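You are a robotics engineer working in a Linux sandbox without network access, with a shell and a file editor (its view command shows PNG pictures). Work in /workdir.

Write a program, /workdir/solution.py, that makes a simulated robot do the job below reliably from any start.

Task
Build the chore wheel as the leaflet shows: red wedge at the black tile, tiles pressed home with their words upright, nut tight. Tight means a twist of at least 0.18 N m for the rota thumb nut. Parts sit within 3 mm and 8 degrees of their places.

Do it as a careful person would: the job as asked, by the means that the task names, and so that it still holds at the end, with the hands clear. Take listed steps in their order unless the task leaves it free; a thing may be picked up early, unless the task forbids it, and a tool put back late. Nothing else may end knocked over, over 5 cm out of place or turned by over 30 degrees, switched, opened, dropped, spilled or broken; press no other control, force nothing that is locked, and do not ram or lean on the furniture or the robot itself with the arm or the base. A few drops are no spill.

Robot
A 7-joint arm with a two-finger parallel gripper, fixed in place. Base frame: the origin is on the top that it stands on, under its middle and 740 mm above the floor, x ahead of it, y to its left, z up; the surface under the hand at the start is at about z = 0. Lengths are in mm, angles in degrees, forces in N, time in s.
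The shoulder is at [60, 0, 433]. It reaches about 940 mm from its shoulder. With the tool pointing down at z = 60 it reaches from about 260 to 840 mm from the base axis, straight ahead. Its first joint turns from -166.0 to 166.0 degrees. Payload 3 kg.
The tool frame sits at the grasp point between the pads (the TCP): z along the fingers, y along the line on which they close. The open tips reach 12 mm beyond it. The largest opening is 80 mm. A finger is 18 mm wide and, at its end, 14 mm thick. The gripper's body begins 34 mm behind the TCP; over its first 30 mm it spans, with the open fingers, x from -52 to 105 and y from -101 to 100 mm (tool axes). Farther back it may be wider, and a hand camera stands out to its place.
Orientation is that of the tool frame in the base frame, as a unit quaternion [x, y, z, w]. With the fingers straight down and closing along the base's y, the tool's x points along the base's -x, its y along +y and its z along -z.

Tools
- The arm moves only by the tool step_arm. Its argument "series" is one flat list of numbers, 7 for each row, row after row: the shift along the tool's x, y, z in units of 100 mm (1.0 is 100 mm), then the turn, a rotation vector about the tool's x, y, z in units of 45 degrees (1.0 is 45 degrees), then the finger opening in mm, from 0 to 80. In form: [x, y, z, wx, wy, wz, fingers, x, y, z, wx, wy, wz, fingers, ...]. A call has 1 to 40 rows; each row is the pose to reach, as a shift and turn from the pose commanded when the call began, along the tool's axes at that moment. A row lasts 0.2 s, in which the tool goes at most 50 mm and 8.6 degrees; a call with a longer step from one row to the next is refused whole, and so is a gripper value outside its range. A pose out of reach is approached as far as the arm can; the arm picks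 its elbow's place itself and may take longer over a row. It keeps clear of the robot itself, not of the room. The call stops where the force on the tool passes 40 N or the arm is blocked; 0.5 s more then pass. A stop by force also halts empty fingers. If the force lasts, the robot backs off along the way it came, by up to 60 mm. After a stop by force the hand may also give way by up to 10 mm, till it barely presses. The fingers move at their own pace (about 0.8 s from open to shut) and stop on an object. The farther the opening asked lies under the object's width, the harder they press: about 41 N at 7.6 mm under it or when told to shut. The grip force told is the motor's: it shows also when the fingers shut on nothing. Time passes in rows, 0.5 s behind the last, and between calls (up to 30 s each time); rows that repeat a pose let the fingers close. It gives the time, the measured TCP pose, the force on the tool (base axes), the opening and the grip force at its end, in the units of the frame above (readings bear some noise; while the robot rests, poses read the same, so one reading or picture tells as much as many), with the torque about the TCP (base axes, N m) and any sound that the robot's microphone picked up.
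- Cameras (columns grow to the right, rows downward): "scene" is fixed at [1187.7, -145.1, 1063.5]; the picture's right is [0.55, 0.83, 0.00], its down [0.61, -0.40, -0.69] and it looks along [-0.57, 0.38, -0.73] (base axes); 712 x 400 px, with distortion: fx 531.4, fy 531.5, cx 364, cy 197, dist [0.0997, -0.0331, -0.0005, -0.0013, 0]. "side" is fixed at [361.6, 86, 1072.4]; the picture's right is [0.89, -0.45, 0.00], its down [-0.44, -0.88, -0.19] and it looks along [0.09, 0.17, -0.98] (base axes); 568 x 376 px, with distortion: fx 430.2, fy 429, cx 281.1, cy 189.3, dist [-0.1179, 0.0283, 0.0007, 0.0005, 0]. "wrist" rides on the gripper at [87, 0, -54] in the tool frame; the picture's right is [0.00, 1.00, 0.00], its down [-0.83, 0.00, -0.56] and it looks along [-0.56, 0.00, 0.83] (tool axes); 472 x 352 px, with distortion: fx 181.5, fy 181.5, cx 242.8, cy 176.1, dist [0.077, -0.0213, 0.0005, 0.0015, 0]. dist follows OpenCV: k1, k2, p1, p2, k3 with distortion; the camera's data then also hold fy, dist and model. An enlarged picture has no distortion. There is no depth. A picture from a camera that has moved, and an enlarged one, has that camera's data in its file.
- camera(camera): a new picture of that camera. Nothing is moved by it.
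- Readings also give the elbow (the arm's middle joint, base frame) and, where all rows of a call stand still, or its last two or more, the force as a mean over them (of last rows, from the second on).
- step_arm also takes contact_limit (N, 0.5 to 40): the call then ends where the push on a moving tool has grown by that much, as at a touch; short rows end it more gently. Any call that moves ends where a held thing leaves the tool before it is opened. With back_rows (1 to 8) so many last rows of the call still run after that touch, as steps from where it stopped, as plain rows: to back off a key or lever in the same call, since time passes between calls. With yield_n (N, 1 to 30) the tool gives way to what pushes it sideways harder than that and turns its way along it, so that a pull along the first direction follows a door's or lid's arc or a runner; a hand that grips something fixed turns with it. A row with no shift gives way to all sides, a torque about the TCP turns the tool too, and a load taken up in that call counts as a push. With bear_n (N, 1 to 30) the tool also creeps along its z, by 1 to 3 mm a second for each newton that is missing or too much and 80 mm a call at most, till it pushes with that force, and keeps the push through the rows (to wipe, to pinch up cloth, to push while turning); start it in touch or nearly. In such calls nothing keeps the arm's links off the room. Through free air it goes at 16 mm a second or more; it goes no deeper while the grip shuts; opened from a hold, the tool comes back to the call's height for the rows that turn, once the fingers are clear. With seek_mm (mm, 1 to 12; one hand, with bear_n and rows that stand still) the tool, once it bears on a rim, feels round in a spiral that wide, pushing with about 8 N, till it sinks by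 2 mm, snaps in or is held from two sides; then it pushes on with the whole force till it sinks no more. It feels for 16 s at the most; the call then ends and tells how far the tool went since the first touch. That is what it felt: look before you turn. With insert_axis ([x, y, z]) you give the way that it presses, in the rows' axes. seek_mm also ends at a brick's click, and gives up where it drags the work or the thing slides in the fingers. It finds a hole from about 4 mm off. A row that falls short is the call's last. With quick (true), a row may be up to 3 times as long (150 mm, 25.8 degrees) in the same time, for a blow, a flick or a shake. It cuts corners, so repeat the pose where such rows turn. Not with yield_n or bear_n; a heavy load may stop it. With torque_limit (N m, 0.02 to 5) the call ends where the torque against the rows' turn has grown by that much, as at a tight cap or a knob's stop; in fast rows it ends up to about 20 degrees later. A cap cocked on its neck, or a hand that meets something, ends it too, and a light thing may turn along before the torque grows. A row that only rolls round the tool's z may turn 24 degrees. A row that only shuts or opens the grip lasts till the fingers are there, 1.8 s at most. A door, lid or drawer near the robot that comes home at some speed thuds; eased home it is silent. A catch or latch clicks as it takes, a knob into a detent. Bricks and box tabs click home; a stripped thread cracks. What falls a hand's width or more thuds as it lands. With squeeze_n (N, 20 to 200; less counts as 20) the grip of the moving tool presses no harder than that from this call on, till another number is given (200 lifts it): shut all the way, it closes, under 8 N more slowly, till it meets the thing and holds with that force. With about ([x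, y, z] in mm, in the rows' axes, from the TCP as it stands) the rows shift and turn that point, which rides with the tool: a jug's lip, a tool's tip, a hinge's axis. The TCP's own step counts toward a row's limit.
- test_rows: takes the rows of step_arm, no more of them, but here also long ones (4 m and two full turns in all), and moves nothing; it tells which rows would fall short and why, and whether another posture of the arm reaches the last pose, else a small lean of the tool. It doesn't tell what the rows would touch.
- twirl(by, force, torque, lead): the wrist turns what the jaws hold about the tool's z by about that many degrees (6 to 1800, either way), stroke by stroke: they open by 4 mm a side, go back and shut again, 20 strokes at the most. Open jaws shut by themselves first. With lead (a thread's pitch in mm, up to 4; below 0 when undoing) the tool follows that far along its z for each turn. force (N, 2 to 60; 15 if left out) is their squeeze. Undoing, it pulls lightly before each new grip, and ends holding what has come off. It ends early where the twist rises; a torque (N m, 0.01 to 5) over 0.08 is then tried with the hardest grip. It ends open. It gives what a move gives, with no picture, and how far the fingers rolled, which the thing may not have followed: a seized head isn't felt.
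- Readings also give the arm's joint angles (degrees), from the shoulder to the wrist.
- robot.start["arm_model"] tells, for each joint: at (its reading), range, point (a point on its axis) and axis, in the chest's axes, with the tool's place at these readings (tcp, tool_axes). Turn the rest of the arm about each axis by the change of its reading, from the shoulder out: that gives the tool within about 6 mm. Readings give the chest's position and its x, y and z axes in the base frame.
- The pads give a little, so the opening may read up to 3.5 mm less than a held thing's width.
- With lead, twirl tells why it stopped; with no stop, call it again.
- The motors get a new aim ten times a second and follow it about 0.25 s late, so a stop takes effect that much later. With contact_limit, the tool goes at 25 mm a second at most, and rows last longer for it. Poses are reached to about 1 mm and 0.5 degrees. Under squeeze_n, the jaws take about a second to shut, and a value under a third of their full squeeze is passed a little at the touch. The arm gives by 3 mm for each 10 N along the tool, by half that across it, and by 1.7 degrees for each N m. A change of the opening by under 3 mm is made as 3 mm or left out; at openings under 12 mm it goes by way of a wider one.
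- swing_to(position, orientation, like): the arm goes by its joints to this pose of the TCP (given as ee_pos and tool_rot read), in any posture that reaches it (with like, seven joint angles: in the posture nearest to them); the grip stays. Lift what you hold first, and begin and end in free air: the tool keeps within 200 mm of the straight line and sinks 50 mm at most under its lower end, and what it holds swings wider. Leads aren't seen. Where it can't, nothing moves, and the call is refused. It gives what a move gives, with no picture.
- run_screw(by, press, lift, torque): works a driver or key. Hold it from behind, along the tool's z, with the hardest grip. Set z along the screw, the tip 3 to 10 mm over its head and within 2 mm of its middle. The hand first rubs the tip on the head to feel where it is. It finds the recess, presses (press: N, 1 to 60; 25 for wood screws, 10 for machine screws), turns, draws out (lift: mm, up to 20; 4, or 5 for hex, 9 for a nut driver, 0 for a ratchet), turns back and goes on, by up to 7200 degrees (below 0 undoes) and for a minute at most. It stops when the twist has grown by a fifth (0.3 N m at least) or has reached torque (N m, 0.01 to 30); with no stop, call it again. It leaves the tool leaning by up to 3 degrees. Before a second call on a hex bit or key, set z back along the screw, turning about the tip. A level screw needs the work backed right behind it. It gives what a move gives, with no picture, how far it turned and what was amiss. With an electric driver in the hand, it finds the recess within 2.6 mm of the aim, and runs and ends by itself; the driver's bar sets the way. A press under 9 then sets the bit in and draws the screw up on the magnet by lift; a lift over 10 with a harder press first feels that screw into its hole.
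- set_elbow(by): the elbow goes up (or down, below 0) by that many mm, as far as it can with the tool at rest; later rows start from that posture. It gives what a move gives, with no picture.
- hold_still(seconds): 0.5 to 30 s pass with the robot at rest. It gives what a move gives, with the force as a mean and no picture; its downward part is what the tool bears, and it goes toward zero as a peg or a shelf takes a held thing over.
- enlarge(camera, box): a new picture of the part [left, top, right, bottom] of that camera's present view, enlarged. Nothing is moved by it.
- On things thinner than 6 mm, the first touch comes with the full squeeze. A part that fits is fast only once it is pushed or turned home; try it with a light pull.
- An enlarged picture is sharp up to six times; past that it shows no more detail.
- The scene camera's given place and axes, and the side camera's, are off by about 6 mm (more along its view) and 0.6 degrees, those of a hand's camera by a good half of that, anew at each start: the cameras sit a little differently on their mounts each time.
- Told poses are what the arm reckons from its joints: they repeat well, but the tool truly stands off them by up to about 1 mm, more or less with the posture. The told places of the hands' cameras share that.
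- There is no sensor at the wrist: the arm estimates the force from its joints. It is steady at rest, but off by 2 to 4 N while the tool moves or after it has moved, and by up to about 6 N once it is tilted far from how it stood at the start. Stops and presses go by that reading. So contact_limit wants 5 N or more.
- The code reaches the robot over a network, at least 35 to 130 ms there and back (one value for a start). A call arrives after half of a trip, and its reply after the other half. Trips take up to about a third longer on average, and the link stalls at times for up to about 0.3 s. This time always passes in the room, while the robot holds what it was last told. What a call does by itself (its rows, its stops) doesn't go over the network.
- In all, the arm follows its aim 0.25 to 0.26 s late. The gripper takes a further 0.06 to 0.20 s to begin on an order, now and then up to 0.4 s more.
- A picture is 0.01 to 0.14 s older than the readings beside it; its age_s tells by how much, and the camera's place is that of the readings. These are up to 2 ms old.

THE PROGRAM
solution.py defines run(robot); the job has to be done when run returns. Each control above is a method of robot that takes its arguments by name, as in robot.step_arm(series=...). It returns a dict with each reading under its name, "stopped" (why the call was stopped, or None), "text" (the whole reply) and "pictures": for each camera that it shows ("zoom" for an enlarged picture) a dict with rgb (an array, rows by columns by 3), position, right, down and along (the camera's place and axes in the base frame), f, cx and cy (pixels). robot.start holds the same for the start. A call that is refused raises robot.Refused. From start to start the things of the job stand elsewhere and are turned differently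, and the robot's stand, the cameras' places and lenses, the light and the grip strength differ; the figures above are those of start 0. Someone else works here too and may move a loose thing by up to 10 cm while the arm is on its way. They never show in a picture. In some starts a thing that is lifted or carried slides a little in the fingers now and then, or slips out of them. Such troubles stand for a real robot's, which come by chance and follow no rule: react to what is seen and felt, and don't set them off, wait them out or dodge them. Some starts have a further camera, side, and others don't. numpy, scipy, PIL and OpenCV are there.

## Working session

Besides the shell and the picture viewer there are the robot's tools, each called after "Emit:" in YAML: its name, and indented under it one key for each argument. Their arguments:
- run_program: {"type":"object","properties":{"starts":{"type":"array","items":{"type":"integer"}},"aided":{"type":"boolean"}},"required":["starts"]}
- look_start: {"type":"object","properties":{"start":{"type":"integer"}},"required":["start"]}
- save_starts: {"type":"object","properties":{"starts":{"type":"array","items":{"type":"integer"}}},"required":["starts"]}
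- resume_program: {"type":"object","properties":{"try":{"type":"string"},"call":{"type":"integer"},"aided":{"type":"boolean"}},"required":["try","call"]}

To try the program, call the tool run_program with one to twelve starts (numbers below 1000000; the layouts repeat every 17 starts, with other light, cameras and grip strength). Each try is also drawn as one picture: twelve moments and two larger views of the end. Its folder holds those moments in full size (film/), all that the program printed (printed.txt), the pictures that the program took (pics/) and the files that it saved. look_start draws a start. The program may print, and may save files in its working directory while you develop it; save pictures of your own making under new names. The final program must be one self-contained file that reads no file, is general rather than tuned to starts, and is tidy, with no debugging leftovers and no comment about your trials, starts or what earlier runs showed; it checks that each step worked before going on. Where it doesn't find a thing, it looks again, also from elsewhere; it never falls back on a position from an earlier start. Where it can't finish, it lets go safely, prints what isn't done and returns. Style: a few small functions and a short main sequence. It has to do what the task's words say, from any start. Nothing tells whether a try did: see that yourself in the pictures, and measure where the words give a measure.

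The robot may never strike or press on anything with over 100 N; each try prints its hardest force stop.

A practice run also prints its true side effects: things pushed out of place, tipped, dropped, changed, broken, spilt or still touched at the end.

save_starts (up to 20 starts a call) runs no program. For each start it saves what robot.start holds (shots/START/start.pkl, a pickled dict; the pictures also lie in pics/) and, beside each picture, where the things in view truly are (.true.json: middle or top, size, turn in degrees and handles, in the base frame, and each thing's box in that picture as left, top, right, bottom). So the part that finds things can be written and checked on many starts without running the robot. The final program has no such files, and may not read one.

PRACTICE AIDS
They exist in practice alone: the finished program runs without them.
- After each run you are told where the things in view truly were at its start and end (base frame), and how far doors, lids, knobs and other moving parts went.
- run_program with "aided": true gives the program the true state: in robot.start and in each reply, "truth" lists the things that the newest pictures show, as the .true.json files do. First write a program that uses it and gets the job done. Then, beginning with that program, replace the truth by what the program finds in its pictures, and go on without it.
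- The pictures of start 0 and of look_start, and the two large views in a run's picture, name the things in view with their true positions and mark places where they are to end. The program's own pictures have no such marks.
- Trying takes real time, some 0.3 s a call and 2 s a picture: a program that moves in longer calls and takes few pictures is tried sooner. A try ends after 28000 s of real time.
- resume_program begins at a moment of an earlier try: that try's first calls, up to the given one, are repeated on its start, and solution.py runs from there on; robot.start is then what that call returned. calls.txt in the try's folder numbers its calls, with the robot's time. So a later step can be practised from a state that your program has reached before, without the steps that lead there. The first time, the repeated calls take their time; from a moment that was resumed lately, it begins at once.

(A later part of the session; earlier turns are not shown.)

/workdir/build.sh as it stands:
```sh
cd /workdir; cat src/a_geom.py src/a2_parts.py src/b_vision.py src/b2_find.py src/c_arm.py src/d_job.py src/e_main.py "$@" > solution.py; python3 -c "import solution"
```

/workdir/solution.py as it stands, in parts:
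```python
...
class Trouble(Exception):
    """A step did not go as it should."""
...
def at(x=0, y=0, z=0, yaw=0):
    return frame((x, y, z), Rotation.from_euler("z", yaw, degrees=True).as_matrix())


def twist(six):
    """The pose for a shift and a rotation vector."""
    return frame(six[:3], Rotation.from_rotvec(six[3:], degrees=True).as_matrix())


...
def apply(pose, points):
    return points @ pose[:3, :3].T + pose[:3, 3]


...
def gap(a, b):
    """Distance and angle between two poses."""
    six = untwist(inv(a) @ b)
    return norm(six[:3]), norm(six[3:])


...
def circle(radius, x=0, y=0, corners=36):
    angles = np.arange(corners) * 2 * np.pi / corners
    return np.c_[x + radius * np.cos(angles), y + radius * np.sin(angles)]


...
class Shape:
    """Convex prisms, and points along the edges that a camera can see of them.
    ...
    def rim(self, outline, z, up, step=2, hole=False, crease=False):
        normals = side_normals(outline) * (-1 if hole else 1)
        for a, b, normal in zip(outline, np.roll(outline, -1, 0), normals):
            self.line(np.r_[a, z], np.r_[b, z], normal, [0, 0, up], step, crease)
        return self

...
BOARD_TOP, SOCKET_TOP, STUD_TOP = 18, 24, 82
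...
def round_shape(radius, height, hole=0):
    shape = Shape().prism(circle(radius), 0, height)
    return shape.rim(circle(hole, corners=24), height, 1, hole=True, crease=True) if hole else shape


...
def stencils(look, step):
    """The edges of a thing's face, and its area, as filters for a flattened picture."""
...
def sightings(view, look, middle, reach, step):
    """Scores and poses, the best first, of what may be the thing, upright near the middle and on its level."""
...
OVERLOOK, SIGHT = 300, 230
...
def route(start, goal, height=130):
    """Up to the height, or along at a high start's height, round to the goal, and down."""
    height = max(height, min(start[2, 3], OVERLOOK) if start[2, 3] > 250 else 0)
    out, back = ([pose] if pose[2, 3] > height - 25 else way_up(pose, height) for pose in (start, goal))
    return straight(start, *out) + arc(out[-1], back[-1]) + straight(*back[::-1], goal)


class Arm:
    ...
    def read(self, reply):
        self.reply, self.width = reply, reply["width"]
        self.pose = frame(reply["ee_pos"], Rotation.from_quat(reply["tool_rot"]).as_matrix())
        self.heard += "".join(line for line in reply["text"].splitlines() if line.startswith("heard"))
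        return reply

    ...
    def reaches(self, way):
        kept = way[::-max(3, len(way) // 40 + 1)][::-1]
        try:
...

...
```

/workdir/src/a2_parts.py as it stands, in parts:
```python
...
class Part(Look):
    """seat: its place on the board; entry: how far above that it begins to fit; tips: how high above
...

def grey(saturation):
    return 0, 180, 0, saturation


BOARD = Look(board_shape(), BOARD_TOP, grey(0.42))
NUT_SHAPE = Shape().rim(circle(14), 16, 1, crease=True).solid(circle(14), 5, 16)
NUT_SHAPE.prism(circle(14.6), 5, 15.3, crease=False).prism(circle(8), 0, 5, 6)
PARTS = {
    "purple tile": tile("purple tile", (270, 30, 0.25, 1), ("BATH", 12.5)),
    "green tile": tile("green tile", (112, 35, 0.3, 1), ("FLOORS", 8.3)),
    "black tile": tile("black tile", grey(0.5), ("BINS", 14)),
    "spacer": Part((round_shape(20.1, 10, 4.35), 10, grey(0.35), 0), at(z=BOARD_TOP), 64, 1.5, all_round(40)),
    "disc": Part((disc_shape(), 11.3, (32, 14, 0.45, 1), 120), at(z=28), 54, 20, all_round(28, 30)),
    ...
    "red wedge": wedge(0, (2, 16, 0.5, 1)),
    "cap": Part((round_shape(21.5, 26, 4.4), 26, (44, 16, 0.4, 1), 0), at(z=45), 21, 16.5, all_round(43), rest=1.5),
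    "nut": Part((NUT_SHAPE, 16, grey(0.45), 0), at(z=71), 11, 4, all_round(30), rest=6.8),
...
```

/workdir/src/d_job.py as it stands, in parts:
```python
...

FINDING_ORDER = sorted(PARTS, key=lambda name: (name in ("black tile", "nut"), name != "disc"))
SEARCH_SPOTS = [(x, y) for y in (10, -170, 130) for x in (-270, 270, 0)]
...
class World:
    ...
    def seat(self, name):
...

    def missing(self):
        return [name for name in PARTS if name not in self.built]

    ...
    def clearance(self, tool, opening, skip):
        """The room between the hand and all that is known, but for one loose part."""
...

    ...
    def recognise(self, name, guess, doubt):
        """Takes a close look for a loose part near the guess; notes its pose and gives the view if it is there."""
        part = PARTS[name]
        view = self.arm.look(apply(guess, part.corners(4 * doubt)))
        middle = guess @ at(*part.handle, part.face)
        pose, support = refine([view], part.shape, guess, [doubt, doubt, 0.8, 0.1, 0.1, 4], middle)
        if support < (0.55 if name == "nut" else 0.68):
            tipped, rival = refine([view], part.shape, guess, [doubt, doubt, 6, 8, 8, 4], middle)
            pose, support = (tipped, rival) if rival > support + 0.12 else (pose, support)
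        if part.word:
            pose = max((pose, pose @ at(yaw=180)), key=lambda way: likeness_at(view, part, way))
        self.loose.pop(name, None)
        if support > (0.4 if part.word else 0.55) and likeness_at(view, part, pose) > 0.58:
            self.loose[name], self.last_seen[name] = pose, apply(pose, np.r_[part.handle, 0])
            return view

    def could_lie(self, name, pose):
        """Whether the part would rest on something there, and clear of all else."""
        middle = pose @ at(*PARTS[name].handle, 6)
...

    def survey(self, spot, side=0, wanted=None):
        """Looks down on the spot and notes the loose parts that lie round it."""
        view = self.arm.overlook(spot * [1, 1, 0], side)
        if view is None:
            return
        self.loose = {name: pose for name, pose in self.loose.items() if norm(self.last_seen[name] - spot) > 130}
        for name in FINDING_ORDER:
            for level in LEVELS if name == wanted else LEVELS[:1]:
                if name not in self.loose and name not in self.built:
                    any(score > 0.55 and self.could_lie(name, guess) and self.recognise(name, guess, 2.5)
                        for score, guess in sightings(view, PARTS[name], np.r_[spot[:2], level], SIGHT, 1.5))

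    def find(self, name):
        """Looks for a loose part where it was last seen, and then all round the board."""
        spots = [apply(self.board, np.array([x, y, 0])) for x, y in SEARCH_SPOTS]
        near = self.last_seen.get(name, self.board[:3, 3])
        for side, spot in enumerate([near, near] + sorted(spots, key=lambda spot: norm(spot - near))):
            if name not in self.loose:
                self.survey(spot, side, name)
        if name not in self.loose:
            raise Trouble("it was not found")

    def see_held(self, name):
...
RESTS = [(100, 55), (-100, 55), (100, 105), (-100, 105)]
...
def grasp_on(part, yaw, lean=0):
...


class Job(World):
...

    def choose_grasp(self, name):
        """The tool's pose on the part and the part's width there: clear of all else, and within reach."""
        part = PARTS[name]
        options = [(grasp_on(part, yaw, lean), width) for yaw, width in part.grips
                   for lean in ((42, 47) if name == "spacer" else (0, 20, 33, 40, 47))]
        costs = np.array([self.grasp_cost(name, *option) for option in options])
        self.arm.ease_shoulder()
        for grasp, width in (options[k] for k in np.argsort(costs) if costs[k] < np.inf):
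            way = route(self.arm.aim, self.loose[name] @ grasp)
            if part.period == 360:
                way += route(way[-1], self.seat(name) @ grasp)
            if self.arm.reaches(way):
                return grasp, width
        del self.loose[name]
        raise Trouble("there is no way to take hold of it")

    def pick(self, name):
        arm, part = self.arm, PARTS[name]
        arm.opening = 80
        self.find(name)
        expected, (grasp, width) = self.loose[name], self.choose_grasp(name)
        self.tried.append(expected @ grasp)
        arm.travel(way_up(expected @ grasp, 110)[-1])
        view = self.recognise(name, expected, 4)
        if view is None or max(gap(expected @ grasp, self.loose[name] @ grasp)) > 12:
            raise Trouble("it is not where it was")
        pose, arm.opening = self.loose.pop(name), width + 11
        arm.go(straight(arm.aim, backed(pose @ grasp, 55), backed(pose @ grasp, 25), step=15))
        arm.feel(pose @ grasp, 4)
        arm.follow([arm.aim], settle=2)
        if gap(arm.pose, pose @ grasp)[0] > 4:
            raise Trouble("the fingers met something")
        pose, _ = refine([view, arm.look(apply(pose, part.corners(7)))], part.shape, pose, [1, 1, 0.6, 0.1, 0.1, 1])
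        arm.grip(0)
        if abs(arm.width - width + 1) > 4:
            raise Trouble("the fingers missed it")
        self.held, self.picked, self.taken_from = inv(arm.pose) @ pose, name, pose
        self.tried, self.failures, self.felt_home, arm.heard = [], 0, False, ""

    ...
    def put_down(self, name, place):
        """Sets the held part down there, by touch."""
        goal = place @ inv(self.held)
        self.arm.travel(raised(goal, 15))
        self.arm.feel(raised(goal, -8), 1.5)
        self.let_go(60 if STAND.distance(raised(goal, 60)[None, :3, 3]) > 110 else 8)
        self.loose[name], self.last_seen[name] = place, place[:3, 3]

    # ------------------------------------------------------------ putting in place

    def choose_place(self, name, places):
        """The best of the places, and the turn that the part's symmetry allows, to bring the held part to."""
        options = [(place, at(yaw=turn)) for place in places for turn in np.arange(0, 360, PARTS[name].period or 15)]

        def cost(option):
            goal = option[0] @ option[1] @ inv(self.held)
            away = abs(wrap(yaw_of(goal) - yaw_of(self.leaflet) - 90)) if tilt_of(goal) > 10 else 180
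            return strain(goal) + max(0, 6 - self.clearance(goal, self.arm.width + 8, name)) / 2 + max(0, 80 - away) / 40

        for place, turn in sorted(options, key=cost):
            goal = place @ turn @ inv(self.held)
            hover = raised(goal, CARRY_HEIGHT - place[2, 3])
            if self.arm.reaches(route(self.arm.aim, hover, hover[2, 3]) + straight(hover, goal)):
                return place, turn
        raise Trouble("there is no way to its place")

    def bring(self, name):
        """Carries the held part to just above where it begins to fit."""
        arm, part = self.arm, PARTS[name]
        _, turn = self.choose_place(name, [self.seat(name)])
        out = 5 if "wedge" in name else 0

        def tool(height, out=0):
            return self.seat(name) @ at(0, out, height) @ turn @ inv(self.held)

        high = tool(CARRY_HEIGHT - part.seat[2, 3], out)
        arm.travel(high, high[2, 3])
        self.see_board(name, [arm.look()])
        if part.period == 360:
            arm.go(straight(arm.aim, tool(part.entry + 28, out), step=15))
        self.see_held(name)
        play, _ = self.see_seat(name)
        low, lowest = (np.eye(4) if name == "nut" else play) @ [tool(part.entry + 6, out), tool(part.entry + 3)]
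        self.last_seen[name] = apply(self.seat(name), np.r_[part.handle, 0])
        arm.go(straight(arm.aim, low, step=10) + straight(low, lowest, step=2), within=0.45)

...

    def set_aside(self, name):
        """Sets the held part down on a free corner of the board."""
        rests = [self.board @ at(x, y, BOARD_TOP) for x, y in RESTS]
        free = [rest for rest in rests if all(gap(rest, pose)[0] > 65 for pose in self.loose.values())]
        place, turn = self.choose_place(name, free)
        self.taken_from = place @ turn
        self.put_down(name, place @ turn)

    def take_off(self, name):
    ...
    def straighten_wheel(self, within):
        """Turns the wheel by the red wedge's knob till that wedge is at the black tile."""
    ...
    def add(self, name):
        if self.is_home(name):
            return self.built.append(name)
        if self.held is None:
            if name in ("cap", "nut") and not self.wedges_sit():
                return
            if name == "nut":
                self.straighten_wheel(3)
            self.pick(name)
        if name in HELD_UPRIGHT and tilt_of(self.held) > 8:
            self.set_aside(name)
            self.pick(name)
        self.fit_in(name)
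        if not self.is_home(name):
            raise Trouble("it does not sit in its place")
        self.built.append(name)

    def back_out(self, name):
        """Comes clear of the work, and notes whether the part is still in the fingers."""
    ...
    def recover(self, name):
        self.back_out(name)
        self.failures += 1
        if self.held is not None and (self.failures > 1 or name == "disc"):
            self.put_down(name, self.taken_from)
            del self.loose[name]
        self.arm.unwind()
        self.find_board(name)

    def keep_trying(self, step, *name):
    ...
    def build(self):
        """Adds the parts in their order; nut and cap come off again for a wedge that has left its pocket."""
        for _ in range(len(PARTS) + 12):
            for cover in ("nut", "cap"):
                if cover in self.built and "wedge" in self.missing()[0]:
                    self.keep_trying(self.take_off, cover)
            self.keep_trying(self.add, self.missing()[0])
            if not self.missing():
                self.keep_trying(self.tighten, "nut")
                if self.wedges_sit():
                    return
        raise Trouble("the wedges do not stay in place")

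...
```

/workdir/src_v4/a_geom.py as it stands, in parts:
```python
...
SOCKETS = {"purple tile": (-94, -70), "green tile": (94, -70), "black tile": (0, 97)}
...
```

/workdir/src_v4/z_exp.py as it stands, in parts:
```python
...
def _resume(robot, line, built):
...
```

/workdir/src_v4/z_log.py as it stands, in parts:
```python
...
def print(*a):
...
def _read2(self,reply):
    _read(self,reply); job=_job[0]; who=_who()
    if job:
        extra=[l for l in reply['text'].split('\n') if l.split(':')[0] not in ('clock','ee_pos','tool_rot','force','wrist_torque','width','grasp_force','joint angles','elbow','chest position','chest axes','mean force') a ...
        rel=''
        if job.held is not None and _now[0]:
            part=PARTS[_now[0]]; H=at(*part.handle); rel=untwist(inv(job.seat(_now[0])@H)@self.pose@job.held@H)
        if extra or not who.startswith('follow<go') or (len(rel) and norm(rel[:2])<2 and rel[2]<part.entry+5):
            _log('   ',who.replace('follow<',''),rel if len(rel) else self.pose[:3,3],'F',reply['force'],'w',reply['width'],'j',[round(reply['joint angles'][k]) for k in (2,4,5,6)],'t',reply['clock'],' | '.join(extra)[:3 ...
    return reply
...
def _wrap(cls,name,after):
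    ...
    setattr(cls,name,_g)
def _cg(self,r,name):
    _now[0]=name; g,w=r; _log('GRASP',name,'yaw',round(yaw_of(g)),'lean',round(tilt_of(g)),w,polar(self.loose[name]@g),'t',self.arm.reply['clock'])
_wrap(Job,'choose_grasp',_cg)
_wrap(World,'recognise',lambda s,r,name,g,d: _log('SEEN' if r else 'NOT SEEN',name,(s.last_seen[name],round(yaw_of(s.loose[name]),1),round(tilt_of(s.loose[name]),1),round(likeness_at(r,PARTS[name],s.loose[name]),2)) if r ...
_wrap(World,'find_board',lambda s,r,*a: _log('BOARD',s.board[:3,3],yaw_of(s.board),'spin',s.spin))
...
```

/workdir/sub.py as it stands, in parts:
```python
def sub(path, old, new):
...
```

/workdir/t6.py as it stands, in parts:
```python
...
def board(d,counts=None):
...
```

View /workdir/runs/048_start88/film.png

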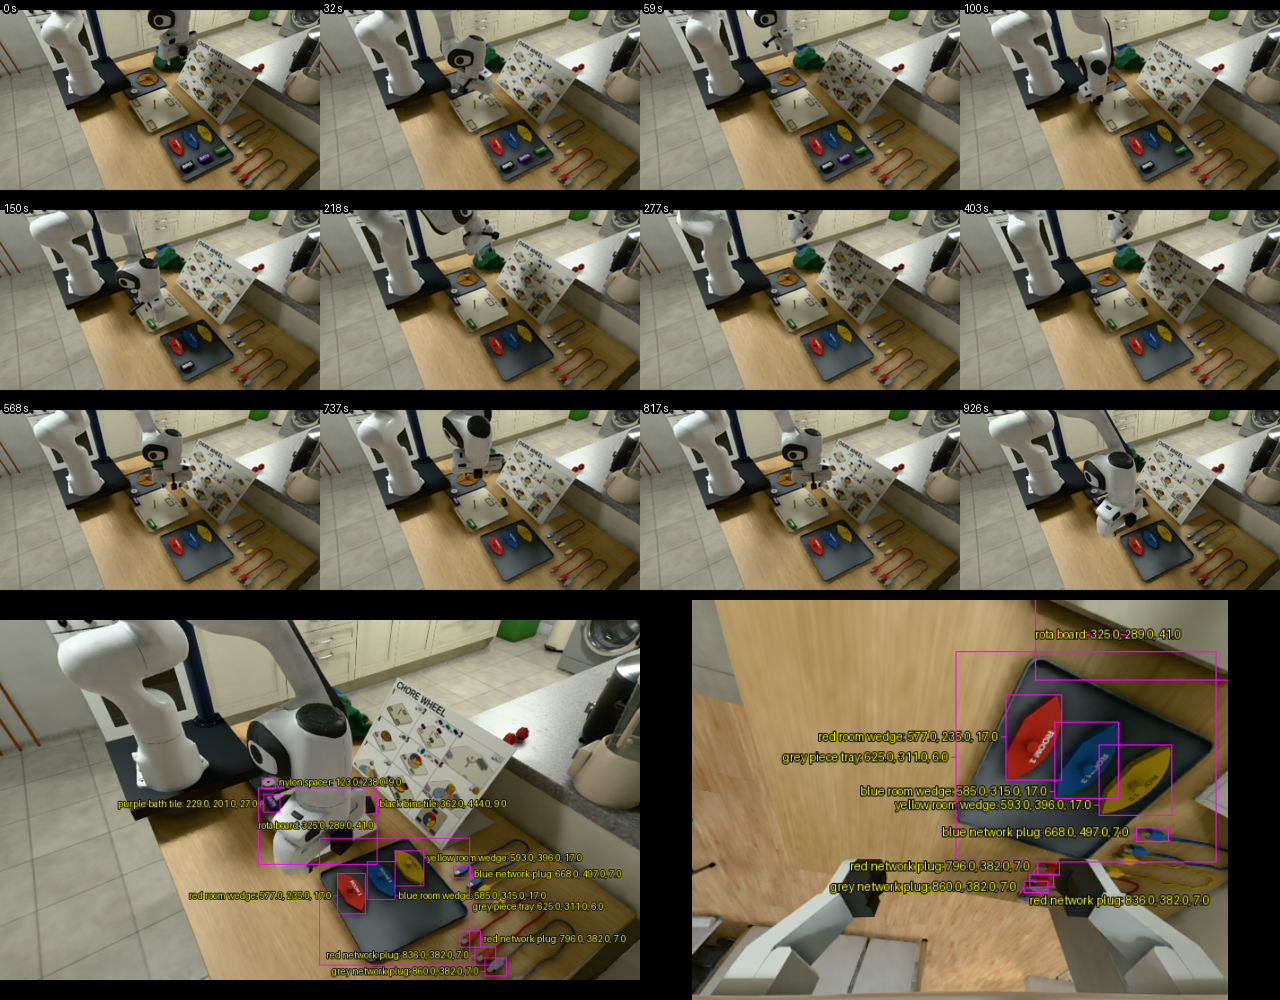

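```bash
cd /workdir && cat src/b2_find.py; sed -n '/^class Shape/,/^def board_shape/p' src/a_geom.py | grep -E "^class|def |\"\"\"" ; grep -E "^def |^class " src/a_geom.py src/b_vision.py | cut -d: -f2- | cut -c1-150; grep -n "def tool_at" -A6 src/a_geom.py
```

```text
# ---------------------------------------------------------------- finding things

def flattened(view, plane, half, step):
    """The picture laid on the plane, half pixels to each side: columns along its x, rows along its y."""
    ticks = np.arange(-half, half + 1) * step
    points = apply(plane, np.stack(np.meshgrid(ticks, ticks, [0]), -1)[:, :, 0])
    pixels = view.pixels(points)
    seen = view.shows(pixels, 1)
    seen[seen] = ~STAND.hides(points[seen], view.pose[:3, 3], 0)
    return np.float32(sample(view.rgb, pixels)), np.float32(seen)


def edge_field(rgb):
    """For each pixel the way across its edge, as a vector at twice that angle; long at clear edges."""
    smooth = cv2.GaussianBlur(16 * np.sqrt(rgb + 4), (0, 0), 1)
    x, y = (cv2.Sobel(smooth, cv2.CV_32F, k, 1 - k) / 8 for k in (1, 0))
    field = np.stack([(x * x - y * y).sum(2), 2 * (x * y).sum(2)], -1)
    return field / ((x * x + y * y).sum(2, keepdims=True) + 8)


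def tinted(rgb, colour):
    hue, stray, least, most = colour
    hsv = cv2.cvtColor(rgb, cv2.COLOR_RGB2HSV)
    glare = (hsv[..., 2] > 235) & (hsv[..., 1] < least)
    return np.float32(glare | (abs(wrap(hsv[..., 0] - hue)) <= stray) & (hsv[..., 1] >= least) & (hsv[..., 1] <= most))


def lettering(word, height, step):
    """The white word as it stands on a tile's face."""
    ink = cv2.putText(np.zeros((120, 400), np.uint8), word, (10, 90), cv2.FONT_HERSHEY_SIMPLEX, 3, 255, 14)
    x, y, width, depth = cv2.boundingRect(ink)
    ticks = [np.arange(-round(size / step), round(size / step) + 1) * step for size in (25, 9.5)]
    pixels = np.stack(np.meshgrid(*ticks), -1) * [width / 43, -depth / height] + [x + width / 2, y + depth / 2]
    return sample(cv2.GaussianBlur(np.float32(ink), (0, 0), 3.5 * step), pixels)


def stencils(look, step):
    """The edges of a thing's face, and its area, as filters for a flattened picture."""
    edges = look.shape.edges
    x, y, _, along_x, along_y = edges[(abs(edges[:, 2] - look.face) < 0.5) & (abs(edges[:, 5]) < 0.1), :5].T
    half = int(abs(np.r_[x, y]).max() / step) + 1
    pixels = np.int32(np.round(np.c_[x, y] / step)) + half
    rim, area = np.zeros((2 * half + 1, 2 * half + 1, 2), np.float32), np.zeros((2 * half + 1,) * 2, np.float32)
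    np.add.at(rim, tuple(pixels.T[::-1]), np.c_[along_y ** 2 - along_x ** 2, -2 * along_x * along_y] / len(x))
    cv2.fillConvexPoly(area, cv2.convexHull(pixels), 1)
    return rim, area / area.sum()


def matched(image, stencil, method=cv2.TM_CCORR):
    rows, columns = (size // 2 for size in stencil.shape[:2])
    return cv2.matchTemplate(cv2.copyMakeBorder(image, rows, rows, columns, columns, cv2.BORDER_CONSTANT), stencil, method)


def likeness(rgb, look, step):
    """How well the colour, and the word if there is one, fit with the thing at each pixel (0 to 1)."""
    score = (matched(tinted(rgb, look.colour), stencils(look, step)[1]) / 0.45).clip(0, 1)
    if look.word:
        strokes = (image - cv2.GaussianBlur(image, (0, 0), 3 / step) for image in (rgb.min(2), lettering(*look.word, step)))
        score *= matched(*strokes, cv2.TM_CCOEFF_NORMED).clip(0)
    return score


def likeness_at(view, look, pose):
    rgb, _ = flattened(view, pose @ at(z=look.face), int(abs(look.corners()[:, :2]).max()) + 4, 1)
    middle = len(rgb) // 2
    return likeness(rgb, look, 1)[middle - 3:middle + 4, middle - 3:middle + 4].max()


def sightings(view, look, middle, reach, step):
    """Scores and poses, the best first, of what may be the thing, upright near the middle and on its level."""
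    half, rim, found = int(reach / step), stencils(look, step)[0], []
    flat, seen = flattened(view, at(*middle[:2], middle[2] + look.face), half, step)
    for yaw in np.arange(0, look.period or 1, 3 if look is BOARD else 5):
        turn = cv2.getRotationMatrix2D((half, half), float(yaw), 1)
        rgb, inside = (cv2.warpAffine(image, turn, seen.shape) for image in (flat, seen))
        score = 1 if look.word else matched(edge_field(rgb) * cv2.erode(inside, None, iterations=2)[..., None], rim)
        score = score * likeness(rgb, look, step) * inside
        peaks = np.argwhere((score == ndimage.maximum_filter(score, 9)) & (score > 0.6 * score.max() + 0.02))
        found += [(score[y, x], at(*middle, yaw) @ at((x - half) * step, (y - half) * step)) for y, x in peaks]
    kept = []
    for score, pose in sorted(found, key=lambda pair: -pair[0])[:200]:
        if len(kept) < 4 and all(gap(pose, other)[0] > 20 for _, other in kept):
            kept.append((score, pose))
    return kept
class Shape:
    """Convex prisms, and points along the edges that a camera can see of them.
    """
    def __init__(self, bevel=0):
    def solid(self, outline, low, high):
    def line(self, a, b, face, other, step, crease=False):
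    def rim(self, outline, z, up, step=2, hole=False, crease=False):
    def prism(self, outline, low, high, step=2, crease=True):
    def add(self, other, pose):
    def distance(self, points):
        """About how far the nearest of the points is from the shape; below 0 inside it."""
    def hides(self, points, eye, margin):
    def edges_seen_from(self, eye):
        """The places and directions of the edge points that show from there."""
def board_shape():
class Trouble(Exception):
def frame(place=(0, 0, 0), axes=np.eye(3)):
def at(x=0, y=0, z=0, yaw=0):
def twist(six):
def untwist(pose):
def tool_at(place, yaw, lean=0):
def apply(pose, points):
def between(a, b, share):
def gap(a, b):
def wrap(angle, period=360):
def yaw_of(pose):
def tilt_of(pose):
def circle(radius, x=0, y=0, corners=36):
def oblong(width, depth, x=0, y=0, rounding=0):
def side_normals(outline):
class Shape:
def board_shape():
def disc_shape():
def wedge_shape():
def round_shape(radius, height, hole=0):
def hand_boxes(opening):
def hand_points(opening):
def hand_shape(opening):
def project(picture, points):
def sample(image, pixels):
class View:
def best_change(merit, slope, values, spreads, share, sharpest):
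def least_squares_change(merit, offsets, slope, values, spreads, weight):
def fit(views, shape, poses_for, spreads, blockers=(), shares=(1, 0.3, 0, 0)):
def refine(views, shape, guess, spreads, pivot=None, blockers=(), **options):
40:def tool_at(place, yaw, lean=0):
41-    """The tool pointing down; it leans, with its camera on the upper side, towards yaw."""
42-    return frame(place, Rotation.from_euler("ZY", [yaw, 180 + lean], degrees=True).as_matrix())
43-
44-
45-def apply(pose, points):
46-    return points @ pose[:3, :3].T + pose[:3, 3]
```

```bash
cd /workdir && cat v.py | head -30; cat lib.py | head -30; ls runs/048_start88/pics | sed -n '100,112p'; grep -n "169\.[0-9]\|20[0-9]\.[0-9]\|21[0-9]\.[0-9]" runs/048_start88/calls.txt | cut -c1-110 | head -14
```

```text
# v.py run n[:view] ...   draws recorded fits
from lib import *
import sys
run=sys.argv[1]; run=int(run) if run.isdigit() else run; ims=[]
for a in sys.argv[2:]:
    n,*k=a.split(':'); d=loadfit(run,int(n))
    for v in ([d['views'][int(k[0])]] if k else d['views']):
        im=draw(v,d['shape'],d['result'][0],d['blockers'],gain=1.4); cv2.putText(im,a,(5,20),0,.7,(255,255,0),2); ims.append(im)
sheet(ims)
import numpy as np, pickle, glob, time, cv2
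from PIL import Image
np.set_printoptions(precision=2,suppress=True,linewidth=200)
for f in ['a_geom','a2_parts','b_vision']+[g[4:-3] for g in sorted(glob.glob('src/b2_*.py'))]+['c_arm']: exec(compile(open(f'/workdir/src/{f}.py').read(),f,'exec'))
def mk(s):
    o=Shape(); o.solids,o.edges=s
    if o.edges.shape[1]<14: o.edges=np.c_[o.edges,0*o.edges[:,0]]
    return o
def loadfit(run,n):
    d=pickle.load(open(glob.glob(f'/workdir/runs/{run:03d}_*' if isinstance(run,int) else f'/workdir/runs/*{run}')[-1]+f'/fit{n:03d}.pkl','rb'))
    vs=[]
    for pic,pose,w,tool,truth in d['views']:
        if pic['rgb'].ndim<3: pic['rgb']=cv2.imdecode(pic['rgb'],1)
        v=View(pic,[(hand_shape(w+2.5),tool),(STAND,np.eye(4))] if tool is not None else []); v.pose=pose; v.tool=tool; v.truth=truth; vs.append(v)
    d['views']=vs; d['shape']=mk(d['shape']); d['blockers']=[(mk(s),p) for s,p in d['blockers']]
    return d
def draw(v,shape,pose,blockers=(),size=(708,528),gain=1):
    im=cv2.resize(v.rgb,size,interpolation=cv2.INTER_CUBIC); k=np.array(size)/v.rgb.shape[1::-1]
    if gain!=1: im=(255*(im/255.)**(1/gain)).astype(np.uint8)
    pts,ac=v.outline(shape,pose,blockers)
    if len(pts):
        px=v.pixels(pts,pose); m,o=v.edges_across(px,ac,6); q=(m*np.exp(-.5*(o/1.5)**2)).max(1)
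        for u,qq in zip(px,q): cv2.circle(im,tuple(np.round((u+.5)*k-.5).astype(int).tolist()),1,(0,255,0) if qq>.4 else (255,0,255),-1)
    return im
def sheet(ims,out='/tmp/m.jpg',cols=2):
    ims=list(ims)
    while len(ims)%cols: ims.append(0*ims[0])
    Image.fromarray(np.vstack([np.hstack(ims[i:i+cols]) for i in range(0,len(ims),cols)])).save(out,quality=88)

from scipy.optimize import minimize
147_zoom.png
152_zoom.json
152_zoom.png
156_zoom.json
156_zoom.png
157_zoom.json
157_zoom.png
158_zoom.json
158_zoom.png
162_zoom.json
162_zoom.png
166_zoom.json
166_zoom.png
98:98 169.8 s step_arm
113:113 202.9 s step_arm
114:114 202.9 s enlarge
115:115 205.8 s test_rows
116:116 210.8 s step_arm
117:117 210.8 s enlarge
118:118 213.5 s test_rows
119:119 218.3 s step_arm
120:120 218.4 s enlarge
```

```bash
cd /workdir && ls runs/048_start88/pics | grep -E "^1[012][0-9]_zoom.png" | tr '\n' ' '; python3 - <<'E'
from PIL import Image
import glob
fs=[f for f in sorted(glob.glob('runs/048_start88/pics/*_zoom.png')) if 106<=int(f.split('/')[-1][:3])<=120]
ims=[Image.open(f) for f in fs]; print(fs,[i.size for i in ims])
W=Image.new('RGB',(472*3,352*2))
for k,i in enumerate(ims[-6:]): W.paste(i.resize((472,352)),(472*(k%3),352*(k//3)))
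W.save('/tmp/m.jpg',quality=90)
E
sed -n '/^class Shape/,/^def board_shape/p' src/a_geom.py
```

```text
101_zoom.png 108_zoom.png 109_zoom.png 112_zoom.png 117_zoom.png 129_zoom.png ['runs/048_start88/pics/108_zoom.png', 'runs/048_start88/pics/109_zoom.png', 'runs/048_start88/pics/112_zoom.png', 'runs/048_start88/pics/117_zoom.png'] [(472, 351), (472, 351), (472, 351), (472, 351)]
class Shape:
    """Convex prisms, and points along the edges that a camera can see of them.

    An edge point holds its place, its direction, the normals of the two faces that meet
    there, whether it shows while both of them face the camera, and the size of its bevel.
    """

    def __init__(self, bevel=0):
        self.solids, self.edges, self.bevel = [], np.zeros((0, 14)), bevel

    def solid(self, outline, low, high):
        normals = side_normals(outline)
        self.solids.append((np.vstack([normals, [0, 0, 1], [0, 0, -1]]),
                            np.r_[(normals[:, :2] * outline).sum(1), high, -low]))
        return self

    def line(self, a, b, face, other, step, crease=False):
        count = max(1, round(norm(b - a) / step))
        points = a + (np.arange(count)[:, None] + 0.5) / count * (b - a)
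        rest = np.r_[(b - a) / norm(b - a), face, other, crease, self.bevel * (np.dot(face, other) < 0.3)]
        self.edges = np.vstack([self.edges, np.c_[points, np.tile(rest, (count, 1))]])

    def rim(self, outline, z, up, step=2, hole=False, crease=False):
        normals = side_normals(outline) * (-1 if hole else 1)
        for a, b, normal in zip(outline, np.roll(outline, -1, 0), normals):
            self.line(np.r_[a, z], np.r_[b, z], normal, [0, 0, up], step, crease)
        return self

    def prism(self, outline, low, high, step=2, crease=True):
        normals = side_normals(outline)
        for k, corner in enumerate(outline):
            self.line(np.r_[corner, low], np.r_[corner, high], normals[k], normals[k - 1], step)
        self.rim(outline, high, 1, step, crease=crease).rim(outline, low, -1, step)
        return self.solid(outline, low, high)

    def add(self, other, pose):
        for normals, offsets in other.solids:
            normals = normals @ pose[:3, :3].T
            self.solids.append((normals, offsets + normals @ pose[:3, 3]))
        vectors = [other.edges[:, k:k + 3] @ pose[:3, :3].T for k in (3, 6, 9)]
        moved = np.column_stack([apply(pose, other.edges[:, :3]), *vectors, other.edges[:, 12:]])
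        self.edges = np.vstack([self.edges, moved])
        return self

    def distance(self, points):
        """About how far the nearest of the points is from the shape; below 0 inside it."""
        return min((points @ normals.T - offsets).max(1).min() for normals, offsets in self.solids)

    def hides(self, points, eye, margin):
        hidden = np.zeros(len(points), bool)
        for normals, offsets in self.solids:
            slope = (eye - points) @ normals.T
            cut = (offsets + margin - points @ normals.T) / np.where(abs(slope) < 1e-9, 1e-9, slope)
            enters = np.where(slope <= -1e-9, cut, 0).max(1).clip(0)
            hidden |= enters < np.where(slope > -1e-9, cut, 1).min(1).clip(None, 1)
        return hidden

    def edges_seen_from(self, eye):
        """The places and directions of the edge points that show from there."""
        points, directions, face, other, crease, bevel = np.split(self.edges, [3, 6, 9, 12, 13], axis=1)
        first, second = (((eye - points) * normal).sum(1, keepdims=True) for normal in (face, other))
        shown = ((first * second < 0) | (first > 0) & (crease > 0))[:, 0]
        shown[shown] = ~self.hides(points[shown], eye, -0.3)
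        inward = np.where(first * second > 0, (face + other) / 2, np.where(abs(first) > abs(second), face, other))
        return (points - bevel * inward)[shown], directions[shown]


BOARD_TOP, SOCKET_TOP, STUD_TOP = 18, 24, 82
SOCKETS = {"purple tile": (-94, -70), "green tile": (94, -70), "black tile": (0, 97)}
KNOB_RADIUS = 35.5


def board_shape():
```

View /tmp/m.jpg

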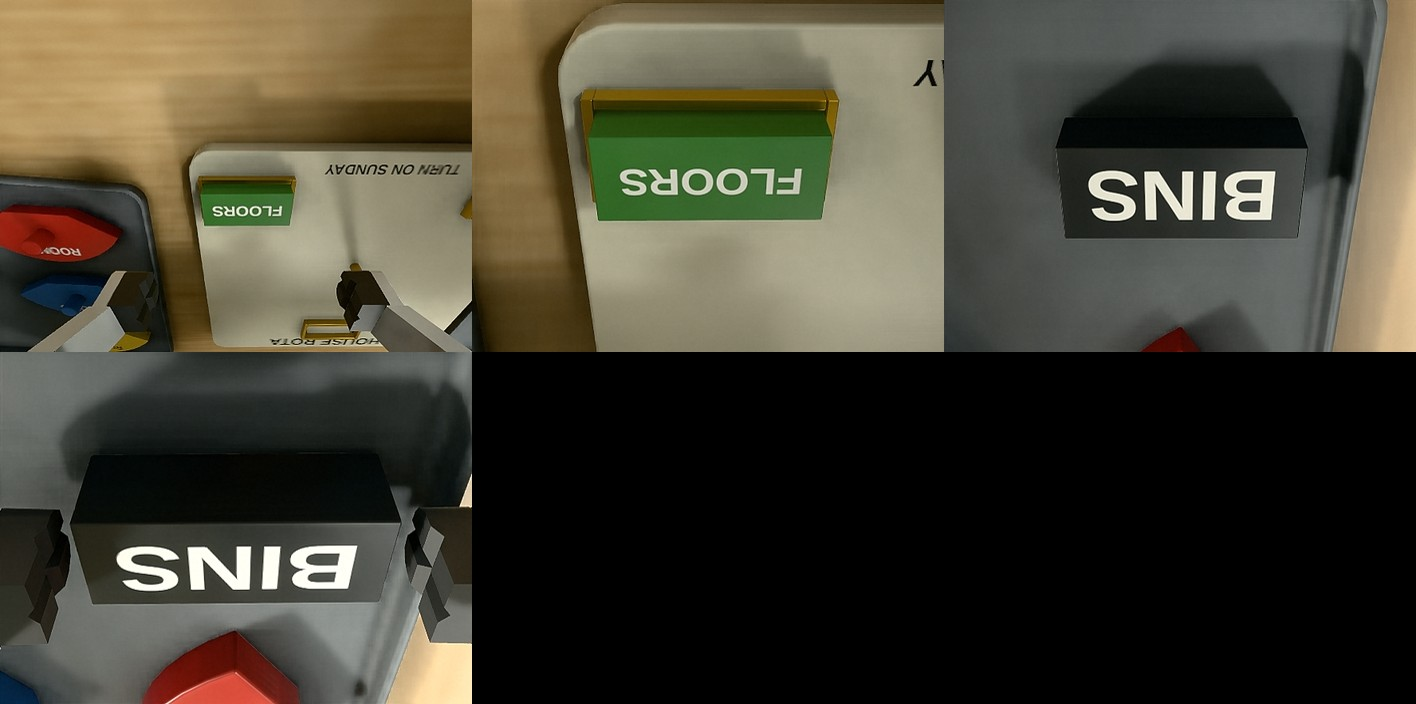

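```bash
cd /workdir && rm -rf src_v5 && cp -r src src_v5 && python3 - <<'E'
from sub import sub
sub('a2_parts.py','''def grey(saturation):''','''def tipped(part, quarters):
    """The part as it lies after so many quarter turns about its x axis."""
    turn = twist([0, 0, 0, 90 * quarters, 0, 0])
    corners = apply(turn, part.corners())
    shape = Shape().add(part.shape, at(0, -corners[:, 1].mean(), -corners[:, 2].min()) @ turn)
    length, depth, height = np.ptp(corners, axis=0)
    face = height if part.word or quarters == 2 else height / 2
    grips = [(90, length), (270, length)] + [(0, depth), (180, depth)] * bool(part.word or quarters == 2)
    return Part((shape, face, part.colour, 180), None, 0, max(height / 2 - 12, 2), grips)


def grey(saturation):''')
sub('a2_parts.py','''    "cap": Part((round_shape(21.5, 26, 4.4), 26,''','''    "cap": Part((CAP_SHAPE, 26,''')
sub('a2_parts.py','''NUT_SHAPE = Shape()''','''CAP_SHAPE = round_shape(21.5, 26, 4.4).rim(circle(14.3), 0, -1, hole=True, crease=True)
NUT_SHAPE = Shape()''')
s=open('src/a2_parts.py').read()
s+='''ORDER = list(PARTS)
TIPPED = {name: [name + " upside down", name + " on its side"] for name in ORDER if name in ("cap", "nut") or "tile" in name}
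PARTS.update({form: tipped(PARTS[name], 2 + k) for name, forms in TIPPED.items() for k, form in enumerate(forms)})
'''
open('src/a2_parts.py','w').write(s)
sub('d_job.py','FINDING_ORDER = sorted(PARTS,','FINDING_ORDER = sorted(ORDER,')
sub('d_job.py','[name for name in PARTS if name not in self.built]','[name for name in ORDER if name not in self.built]')
sub('d_job.py','range(len(PARTS) + 12)','range(len(ORDER) + 12)')
sub('d_job.py','''        for name in FINDING_ORDER:
            for level in LEVELS if name == wanted else LEVELS[:1]:
                if name not in self.loose and name not in self.built:
                    any(score > 0.55 and self.could_lie(name, guess) and self.recognise(name, guess, 2.5)
                        for score, guess in sightings(view, PARTS[name], np.r_[spot[:2], level], SIGHT, 1.5))
''','''        forms = [wanted] + TIPPED.get(wanted, [])
        for name in FINDING_ORDER + forms[1:]:
            for level in LEVELS if name in forms else LEVELS[:1]:
                if not {*self.loose, *self.built} & {*(forms if name in forms else [name])}:
                    any(score > 0.55 and self.could_lie(name, guess) and self.recognise(name, guess, 2.5)
                        for score, guess in sightings(view, PARTS[name], np.r_[spot[:2], level], SIGHT, 1.5))
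''')
sub('d_job.py','''        """Looks for a loose part where it was last seen, and then all round the board."""
''','''        """Looks for a loose part where it was last seen, and then all round the board; tells how it lies."""
''')
sub('d_job.py','''        for side, spot in enumerate([near, near] + sorted(spots, key=lambda spot: norm(spot - near))):
            if name not in self.loose:
                self.survey(spot, side, name)
        if name not in self.loose:
            raise Trouble("it was not found")
''','''        forms = {name, *TIPPED.get(name, [])}
        for side, spot in enumerate([near, near] + sorted(spots, key=lambda spot: norm(spot - near))):
            if not forms & {*self.loose}:
                self.survey(spot, side, name)
        if not forms & {*self.loose}:
            raise Trouble("it was not found")
        return min(forms & {*self.loose})
''')
sub('d_job.py','''            self.loose[name], self.last_seen[name] = pose, apply(pose, np.r_[part.handle, 0])
            return view
''','''            self.loose[name], self.last_seen[name] = pose, apply(pose, np.r_[part.handle, 0])
            across, towards = (inv(self.leaflet) @ pose)[:2, 3]
            self.leaflet = self.leaflet @ at(0, max(0, towards - 130) * (abs(across) < 180))
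            return view
''')
sub('d_job.py','''    def choose_grasp(self, name):
        """The tool's pose on the part and the part's width there: clear of all else, and within reach."""
        part = PARTS[name]
        options = [(grasp_on(part, yaw, lean), width) for yaw, width in part.grips
                   for lean in ((42, 47) if name == "spacer" else (0, 20, 33, 40, 47))]
''','''    def choose_grasp(self, name, only=None):
        """The tool's pose on the part and the part's width there: clear of all else, and within reach."""
        part = PARTS[name]
        options = only or [(grasp_on(part, yaw, lean), width) for yaw, width in part.grips
                           for lean in ((42, 47) if name == "spacer" else (0, 20, 33, 40, 47))]
''')
sub('d_job.py','''    def pick(self, name):
        arm, part = self.arm, PARTS[name]
        arm.opening = 80
        self.find(name)
        expected, (grasp, width) = self.loose[name], self.choose_grasp(name)
''','''    def pick(self, name, only=None):
        arm, part = self.arm, PARTS[name]
        expected, (grasp, width) = self.loose[name], self.choose_grasp(name, only)
''')
sub('d_job.py','''    def choose_place(self, name, places):
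        """The best of the places, and the turn that the part's symmetry allows, to bring the held part to."""
        options = [(place, at(yaw=turn)) for place in places for turn in np.arange(0, 360, PARTS[name].period or 15)]

        def cost(option):
            goal = option[0] @ option[1] @ inv(self.held)
''','''    def choose_place(self, name, places):
        """The best of the places to bring the held part to."""
        def cost(place):
            goal = place @ inv(self.held)
''')
sub('d_job.py','''        for place, turn in sorted(options, key=cost):
            goal = place @ turn @ inv(self.held)
''','''        for place in sorted(places, key=cost):
            goal = place @ inv(self.held)
''')
sub('d_job.py','''                return place, turn
''','''                return place
''')
sub('d_job.py','''        _, turn = self.choose_place(name, [self.seat(name)])
''','''        turns = [at(yaw=turn) for turn in range(0, 360, part.period or 15)]
        turn = inv(self.seat(name)) @ self.choose_place(name, [self.seat(name) @ turn for turn in turns])
''')
sub('d_job.py','''    def set_aside(self, name):
        """Sets the held part down on a free corner of the board."""
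        rests = [self.board @ at(x, y, BOARD_TOP) for x, y in RESTS]
        free = [rest for rest in rests if all(gap(rest, pose)[0] > 65 for pose in self.loose.values())]
        place, turn = self.choose_place(name, free)
        self.taken_from = place @ turn
        self.put_down(name, place @ turn)
''','''    def rests(self):
        """The free corners of the board, each turned every way."""
        rests = [self.board @ at(x, y, BOARD_TOP, yaw) for x, y in RESTS for yaw in range(0, 360, 15)]
        return [rest for rest in rests if all(gap(rest, pose)[0] > 65 for pose in self.loose.values())]

    def set_aside(self, name, places=None):
        self.taken_from = self.choose_place(name, places or self.rests())
        self.put_down(name, self.taken_from)

    def roll_over(self, form, onto):
        """Lays a tipped part on the board, takes it with the hand leaning far, and rolls it onto its next side."""
        part = PARTS[form]
        grasp, width = at(0, 3) @ grasp_on(part, 90, 55), part.grips[0][1]
        self.pick(form)
        self.set_aside(form, [rest for rest in self.rests() if self.clearance(rest @ grasp, width + 10, form) > 3
                              and self.arm.reaches(route(self.arm.aim, rest @ grasp))])
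        self.pick(form, [(grasp, width)])
        _, depth, height = part.corners().max(0)
        roll = at(z=depth + 3) @ twist([0, 0, 0, 75, 0, 0]) @ at(z=-height / 2)
        self.set_aside(form, [rest @ roll for rest in self.rests()])
        self.loose[onto] = self.loose.pop(form) @ inv(roll)
        self.last_seen[onto] = self.last_seen[form]

    def stand_up(self, name):
        """Finds the part, and rolls it over till it stands upright."""
        forms = TIPPED.get(name, []) + [name]
        for k in range(forms.index(self.find(name)), len(forms) - 1):
            self.last_seen[name] = self.last_seen[forms[k]]
            self.roll_over(forms[k], forms[k + 1])
''')
sub('d_job.py','''                self.straighten_wheel(3)
            self.pick(name)
''','''                self.straighten_wheel(3)
            self.arm.opening = 80
            self.stand_up(name)
            self.pick(name)
''')
sub('d_job.py','''        self.back_out(name)
        self.failures += 1
        if self.held is not None and (self.failures > 1 or name == "disc"):
            self.put_down(name, self.taken_from)
            del self.loose[name]
''','''        self.back_out(name)
        self.failures += 1
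        if self.held is not None and (self.failures > 1 or name == "disc" or name != self.picked):
            self.put_down(self.picked, self.taken_from)
            del self.loose[self.picked]
''')
s=open('src/z_log.py').read().replace('def _cg(self,r,name):','def _cg(self,r,name,*a):'); open('src/z_log.py','w').write(s)
E
python3 - <<'E'
L=[l for l in open('/workdir/runs/048_start88/state.txt')][1][6:].strip()
open('/workdir/src/z_e1.py','w').write(f'''
import builtins
P=builtins.print
LINE={L!r}
def truth(job,key):
    v=job.arm.robot.camera(camera='scene'); return [(t['centre'],t.get('yaw'),t.get('tilt')) for t in v['truth'] if key in t['name']]
def run(robot):
    robot,job,arm=_resume(robot,LINE,2); del job.loose['black tile']; job.last_seen['black tile']=np.array([337,365,80.]); job.picked='black tile'
    _wrap(Job,'put_down',lambda s,r,n,p: P('put',n,p[:3,3],truth(s,'black bins')))
    job.recover('black tile')
    job.keep_trying(job.add,'black tile'); P(truth(job,'black bins'))
''')
E
sh build.sh src/z_log.py src/z_exp.py src/z_e1.py && python3 -c "
import solution as s
for k,p in s.PARTS.items():
    if k not in s.ORDER: print(k,p.face,p.tips,p.grips,p.corners().min(0),p.corners().max(0),s.stencils(p,1.5)[0].shape)"
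```

```text
purple tile upside down 18.0 2 [(90, np.float64(56.0)), (270, np.float64(56.0)), (0, np.float64(24.0)), (180, np.float64(24.0))] [-28. -12.   0.] [28. 12. 18.] (39, 39, 2)
purple tile on its side 24.000000000000004 2 [(90, np.float64(56.0)), (270, np.float64(56.0)), (0, np.float64(18.000000000000007)), (180, np.float64(18.000000000000007))] [-28.  -9.   0.] [28.  9. 24.] (39, 39, 2)
green tile upside down 18.0 2 [(90, np.float64(56.0)), (270, np.float64(56.0)), (0, np.float64(24.0)), (180, np.float64(24.0))] [-28. -12.   0.] [28. 12. 18.] (39, 39, 2)
green tile on its side 24.000000000000004 2 [(90, np.float64(56.0)), (270, np.float64(56.0)), (0, np.float64(18.000000000000007)), (180, np.float64(18.000000000000007))] [-28.  -9.   0.] [28.  9. 24.] (39, 39, 2)
black tile upside down 18.0 2 [(90, np.float64(56.0)), (270, np.float64(56.0)), (0, np.float64(24.0)), (180, np.float64(24.0))] [-28. -12.   0.] [28. 12. 18.] (39, 39, 2)
black tile on its side 24.000000000000004 2 [(90, np.float64(56.0)), (270, np.float64(56.0)), (0, np.float64(18.000000000000007)), (180, np.float64(18.000000000000007))] [-28.  -9.   0.] [28.  9. 24.] (39, 39, 2)
cap upside down 26.000000000000007 2 [(90, np.float64(43.0)), (270, np.float64(43.0)), (0, np.float64(43.0)), (180, np.float64(43.0))] [-21.5 -21.5   0. ] [21.5 21.5 26. ] (31, 31, 2)
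cap on its side 21.500000000000004 9.500000000000004 [(90, np.float64(43.0)), (270, np.float64(43.0))] [-21.5 -13.    0. ] [21.5 13.  43. ] (31, 31, 2)
nut upside down 16.000000000000007 2 [(90, np.float64(29.2)), (270, np.float64(29.2)), (0, np.float64(29.200000000000003)), (180, np.float64(29.200000000000003))] [-14.6 -14.6   0. ] [14.6 14.6 16. ] (13, 13, 2)
nut on its side 14.600000000000001 2.6000000000000014 [(90, np.float64(29.2)), (270, np.float64(29.2))] [-14.6  -8.    0. ] [14.6  8.  29.2] (21, 21, 2)
```

```bash
cd /workdir && python3 - <<'E'
from sub import sub
s=open('src/a2_parts.py').read()
s=s[:s.index('ORDER = list(PARTS)')]+'''ORDER = list(PARTS)
TIPPED = {name: [name + ", upside down", name + ", on its side"] for name in [*SOCKETS, "cap", "nut"]}
for upright, (upside_down, on_its_side) in TIPPED.items():
    faces = {"cap": (26, 21.5), "nut": (11, 14.6)}.get(upright, (18, 24))
    PARTS[upside_down], PARTS[on_its_side] = tipped(PARTS[upright], 2, faces[0]), tipped(PARTS[upright], 3, faces[1])
'''
open('src/a2_parts.py','w').write(s)
sub('a2_parts.py','def tipped(part, quarters):','def tipped(part, quarters, face):')
sub('a2_parts.py','''    face = height if part.word or quarters == 2 else height / 2
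''','')
sub('d_job.py','''    def missing(self):''','''    def note(self, name, pose):
        self.loose[name], self.last_seen[name.split(",")[0]] = pose, apply(pose, np.r_[PARTS[name].handle, 0])

    def missing(self):''')
sub('d_job.py','''            self.loose[name], self.last_seen[name] = pose, apply(pose, np.r_[part.handle, 0])
''','''            self.note(name, pose)
''')
sub('d_job.py','''        self.loose[name], self.last_seen[name] = place, place[:3, 3]
''','''        self.note(name, place)
''')
sub('d_job.py','if norm(self.last_seen[name] - spot) > 130}','if norm(self.last_seen[name.split(",")[0]] - spot) > 130}')
sub('d_job.py','''        self.loose[onto] = self.loose.pop(form) @ inv(roll)
        self.last_seen[onto] = self.last_seen[form]
''','''        self.note(onto, self.loose.pop(form) @ inv(roll))
''')
sub('d_job.py','''            self.last_seen[name] = self.last_seen[forms[k]]
''','')
sub('d_job.py','roll = at(z=depth + 3) @','roll = at(0, 4, depth + 3) @')
s=open('src/z_log.py').read().replace("(s.last_seen[name],","(s.last_seen[name.split(',')[0]],").replace("if job.held is not None and _now[0]:","if job.held is not None and _now[0] and ',' not in _now[0]:"); open('src/z_log.py','w').write(s)
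E
sh build.sh src/z_log.py src/z_exp.py src/z_e1.py && python3 -c "import solution"
```

```text
(no output)
```

Emit:
resume_program:
  try: "048_start88"
  call: 98
  aided: true

```text
start 88: the program crashed; ended at 500 s after 178 calls; force stops 0; side effects: none; picture: runs/049_start88/film.png
truly, at the start (base frame, mm): rota board middle [325.0, 289.0, 41.0], turned -1.0 degrees; nylon spacer middle [123.0, 238.0, 9.0], turned 180.0 degrees; rota disc middle [55.0, 365.0, 23.0], turned 0.0 degrees; hub cap middle [-13.0, 238.0, 17.0], turned -180.0 degrees; red room wedge middle [577.0, 235.0, 17.0], turned -6.0 degrees; yellow room wedge middle [593.0, 396.0, 17.0], turned -6.0 degrees; blue room wedge middle [585.0, 315.0, 17.0], turned -6.0 degrees; rota thumb nut middle [55.0, 238.0, 12.0], turned -180.0 degrees; black bins tile middle [685.0, 218.0, 13.0], turned 84.0 degrees; green floors tile middle [703.0, 389.0, 13.0], turned 84.0 degrees; purple bath tile middle [694.0, 303.0, 13.0], turned 84.0 degrees; chore wheel leaflet middle [388.0, 603.0, 133.0], turned -1.0 degrees; grey disc tray middle [55.0, 320.0, 6.0], turned 0.0 degrees; hulled strawberry middle [500.0, 790.0, 187.0], turned 180.0 degrees; grey piece tray middle [625.0, 311.0, 6.0], turned -6.0 degrees; green t-shirt middle [-29.0, 588.0, 46.0], its own corners (two of the hem, then the upper outer ends) [[14.0, 687.0, 2.0], [-5.0, 655.0, 2.0], [-69.0, 685.0, 31.0], [-55.0, 685.0, 4.0]], the middle of its top edge [-50.0, 530.0, 79.0], 12% lying open
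truly, at the end (base frame, mm): rota board middle [324.0, 288.0, 41.0], turned -1.0 degrees; nylon spacer middle [123.0, 238.0, 9.0], turned 180.0 degrees; rota disc middle [55.0, 365.0, 23.0], turned 0.0 degrees; hub cap middle [-13.0, 238.0, 17.0], turned -180.0 degrees; red room wedge middle [577.0, 235.0, 17.0], turned -6.0 degrees; yellow room wedge middle [593.0, 396.0, 17.0], turned -6.0 degrees; blue room wedge middle [585.0, 315.0, 17.0], turned -6.0 degrees; rota thumb nut middle [55.0, 238.0, 12.0], turned -180.0 degrees; black bins tile middle [424.0, 370.0, 27.0], turned -49.0 degrees; green floors tile middle [416.0, 197.0, 27.0], turned -1.0 degrees; purple bath tile middle [228.0, 200.0, 27.0], turned -1.0 degrees; grey piece tray middle [625.0, 311.0, 6.0], turned -6.0 degrees; chore wheel leaflet middle [388.0, 603.0, 133.0], turned -1.0 degrees; blue network plug middle [668.0, 497.0, 7.0], turned -157.0 degrees; blue network plug middle [708.0, 497.0, 7.0], turned 29.0 degrees; yellow network plug middle [732.0, 497.0, 7.0], turned -96.0 degrees
170.8 0.0 33.2
black tile - the fingers missed it
black tile - the fingers met something
black tile - there is no way to take hold of it
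put black tile, upside down [425.25 371.4   17.79] [([425.0, 371.0, 27.0], -46.0, 180)]
black tile - there is no way to take hold of it
put black tile, upside down [425.92 371.02  17.79] []
black tile - there is no way to take hold of it
put black tile, upside down [425.59 371.04  17.79] [([425.0, 372.0, 27.0], -46.0, 180)]
black tile - there is no way to take hold of it
black tile - it slipped out of the fingers
Traceback (most recent call last):
  File "solution.py", line 1429, in run
    job.keep_trying(job.add,'black tile'); P(truth(job,'black bins'))
    ~~~~~~~~~~~~~~~^^^^^^^^^^^^^^^^^^^^^^
  File "solution.py", line 1313, in keep_trying
    raise Trouble("gave up")
<run_path>.Trouble: gave up
```

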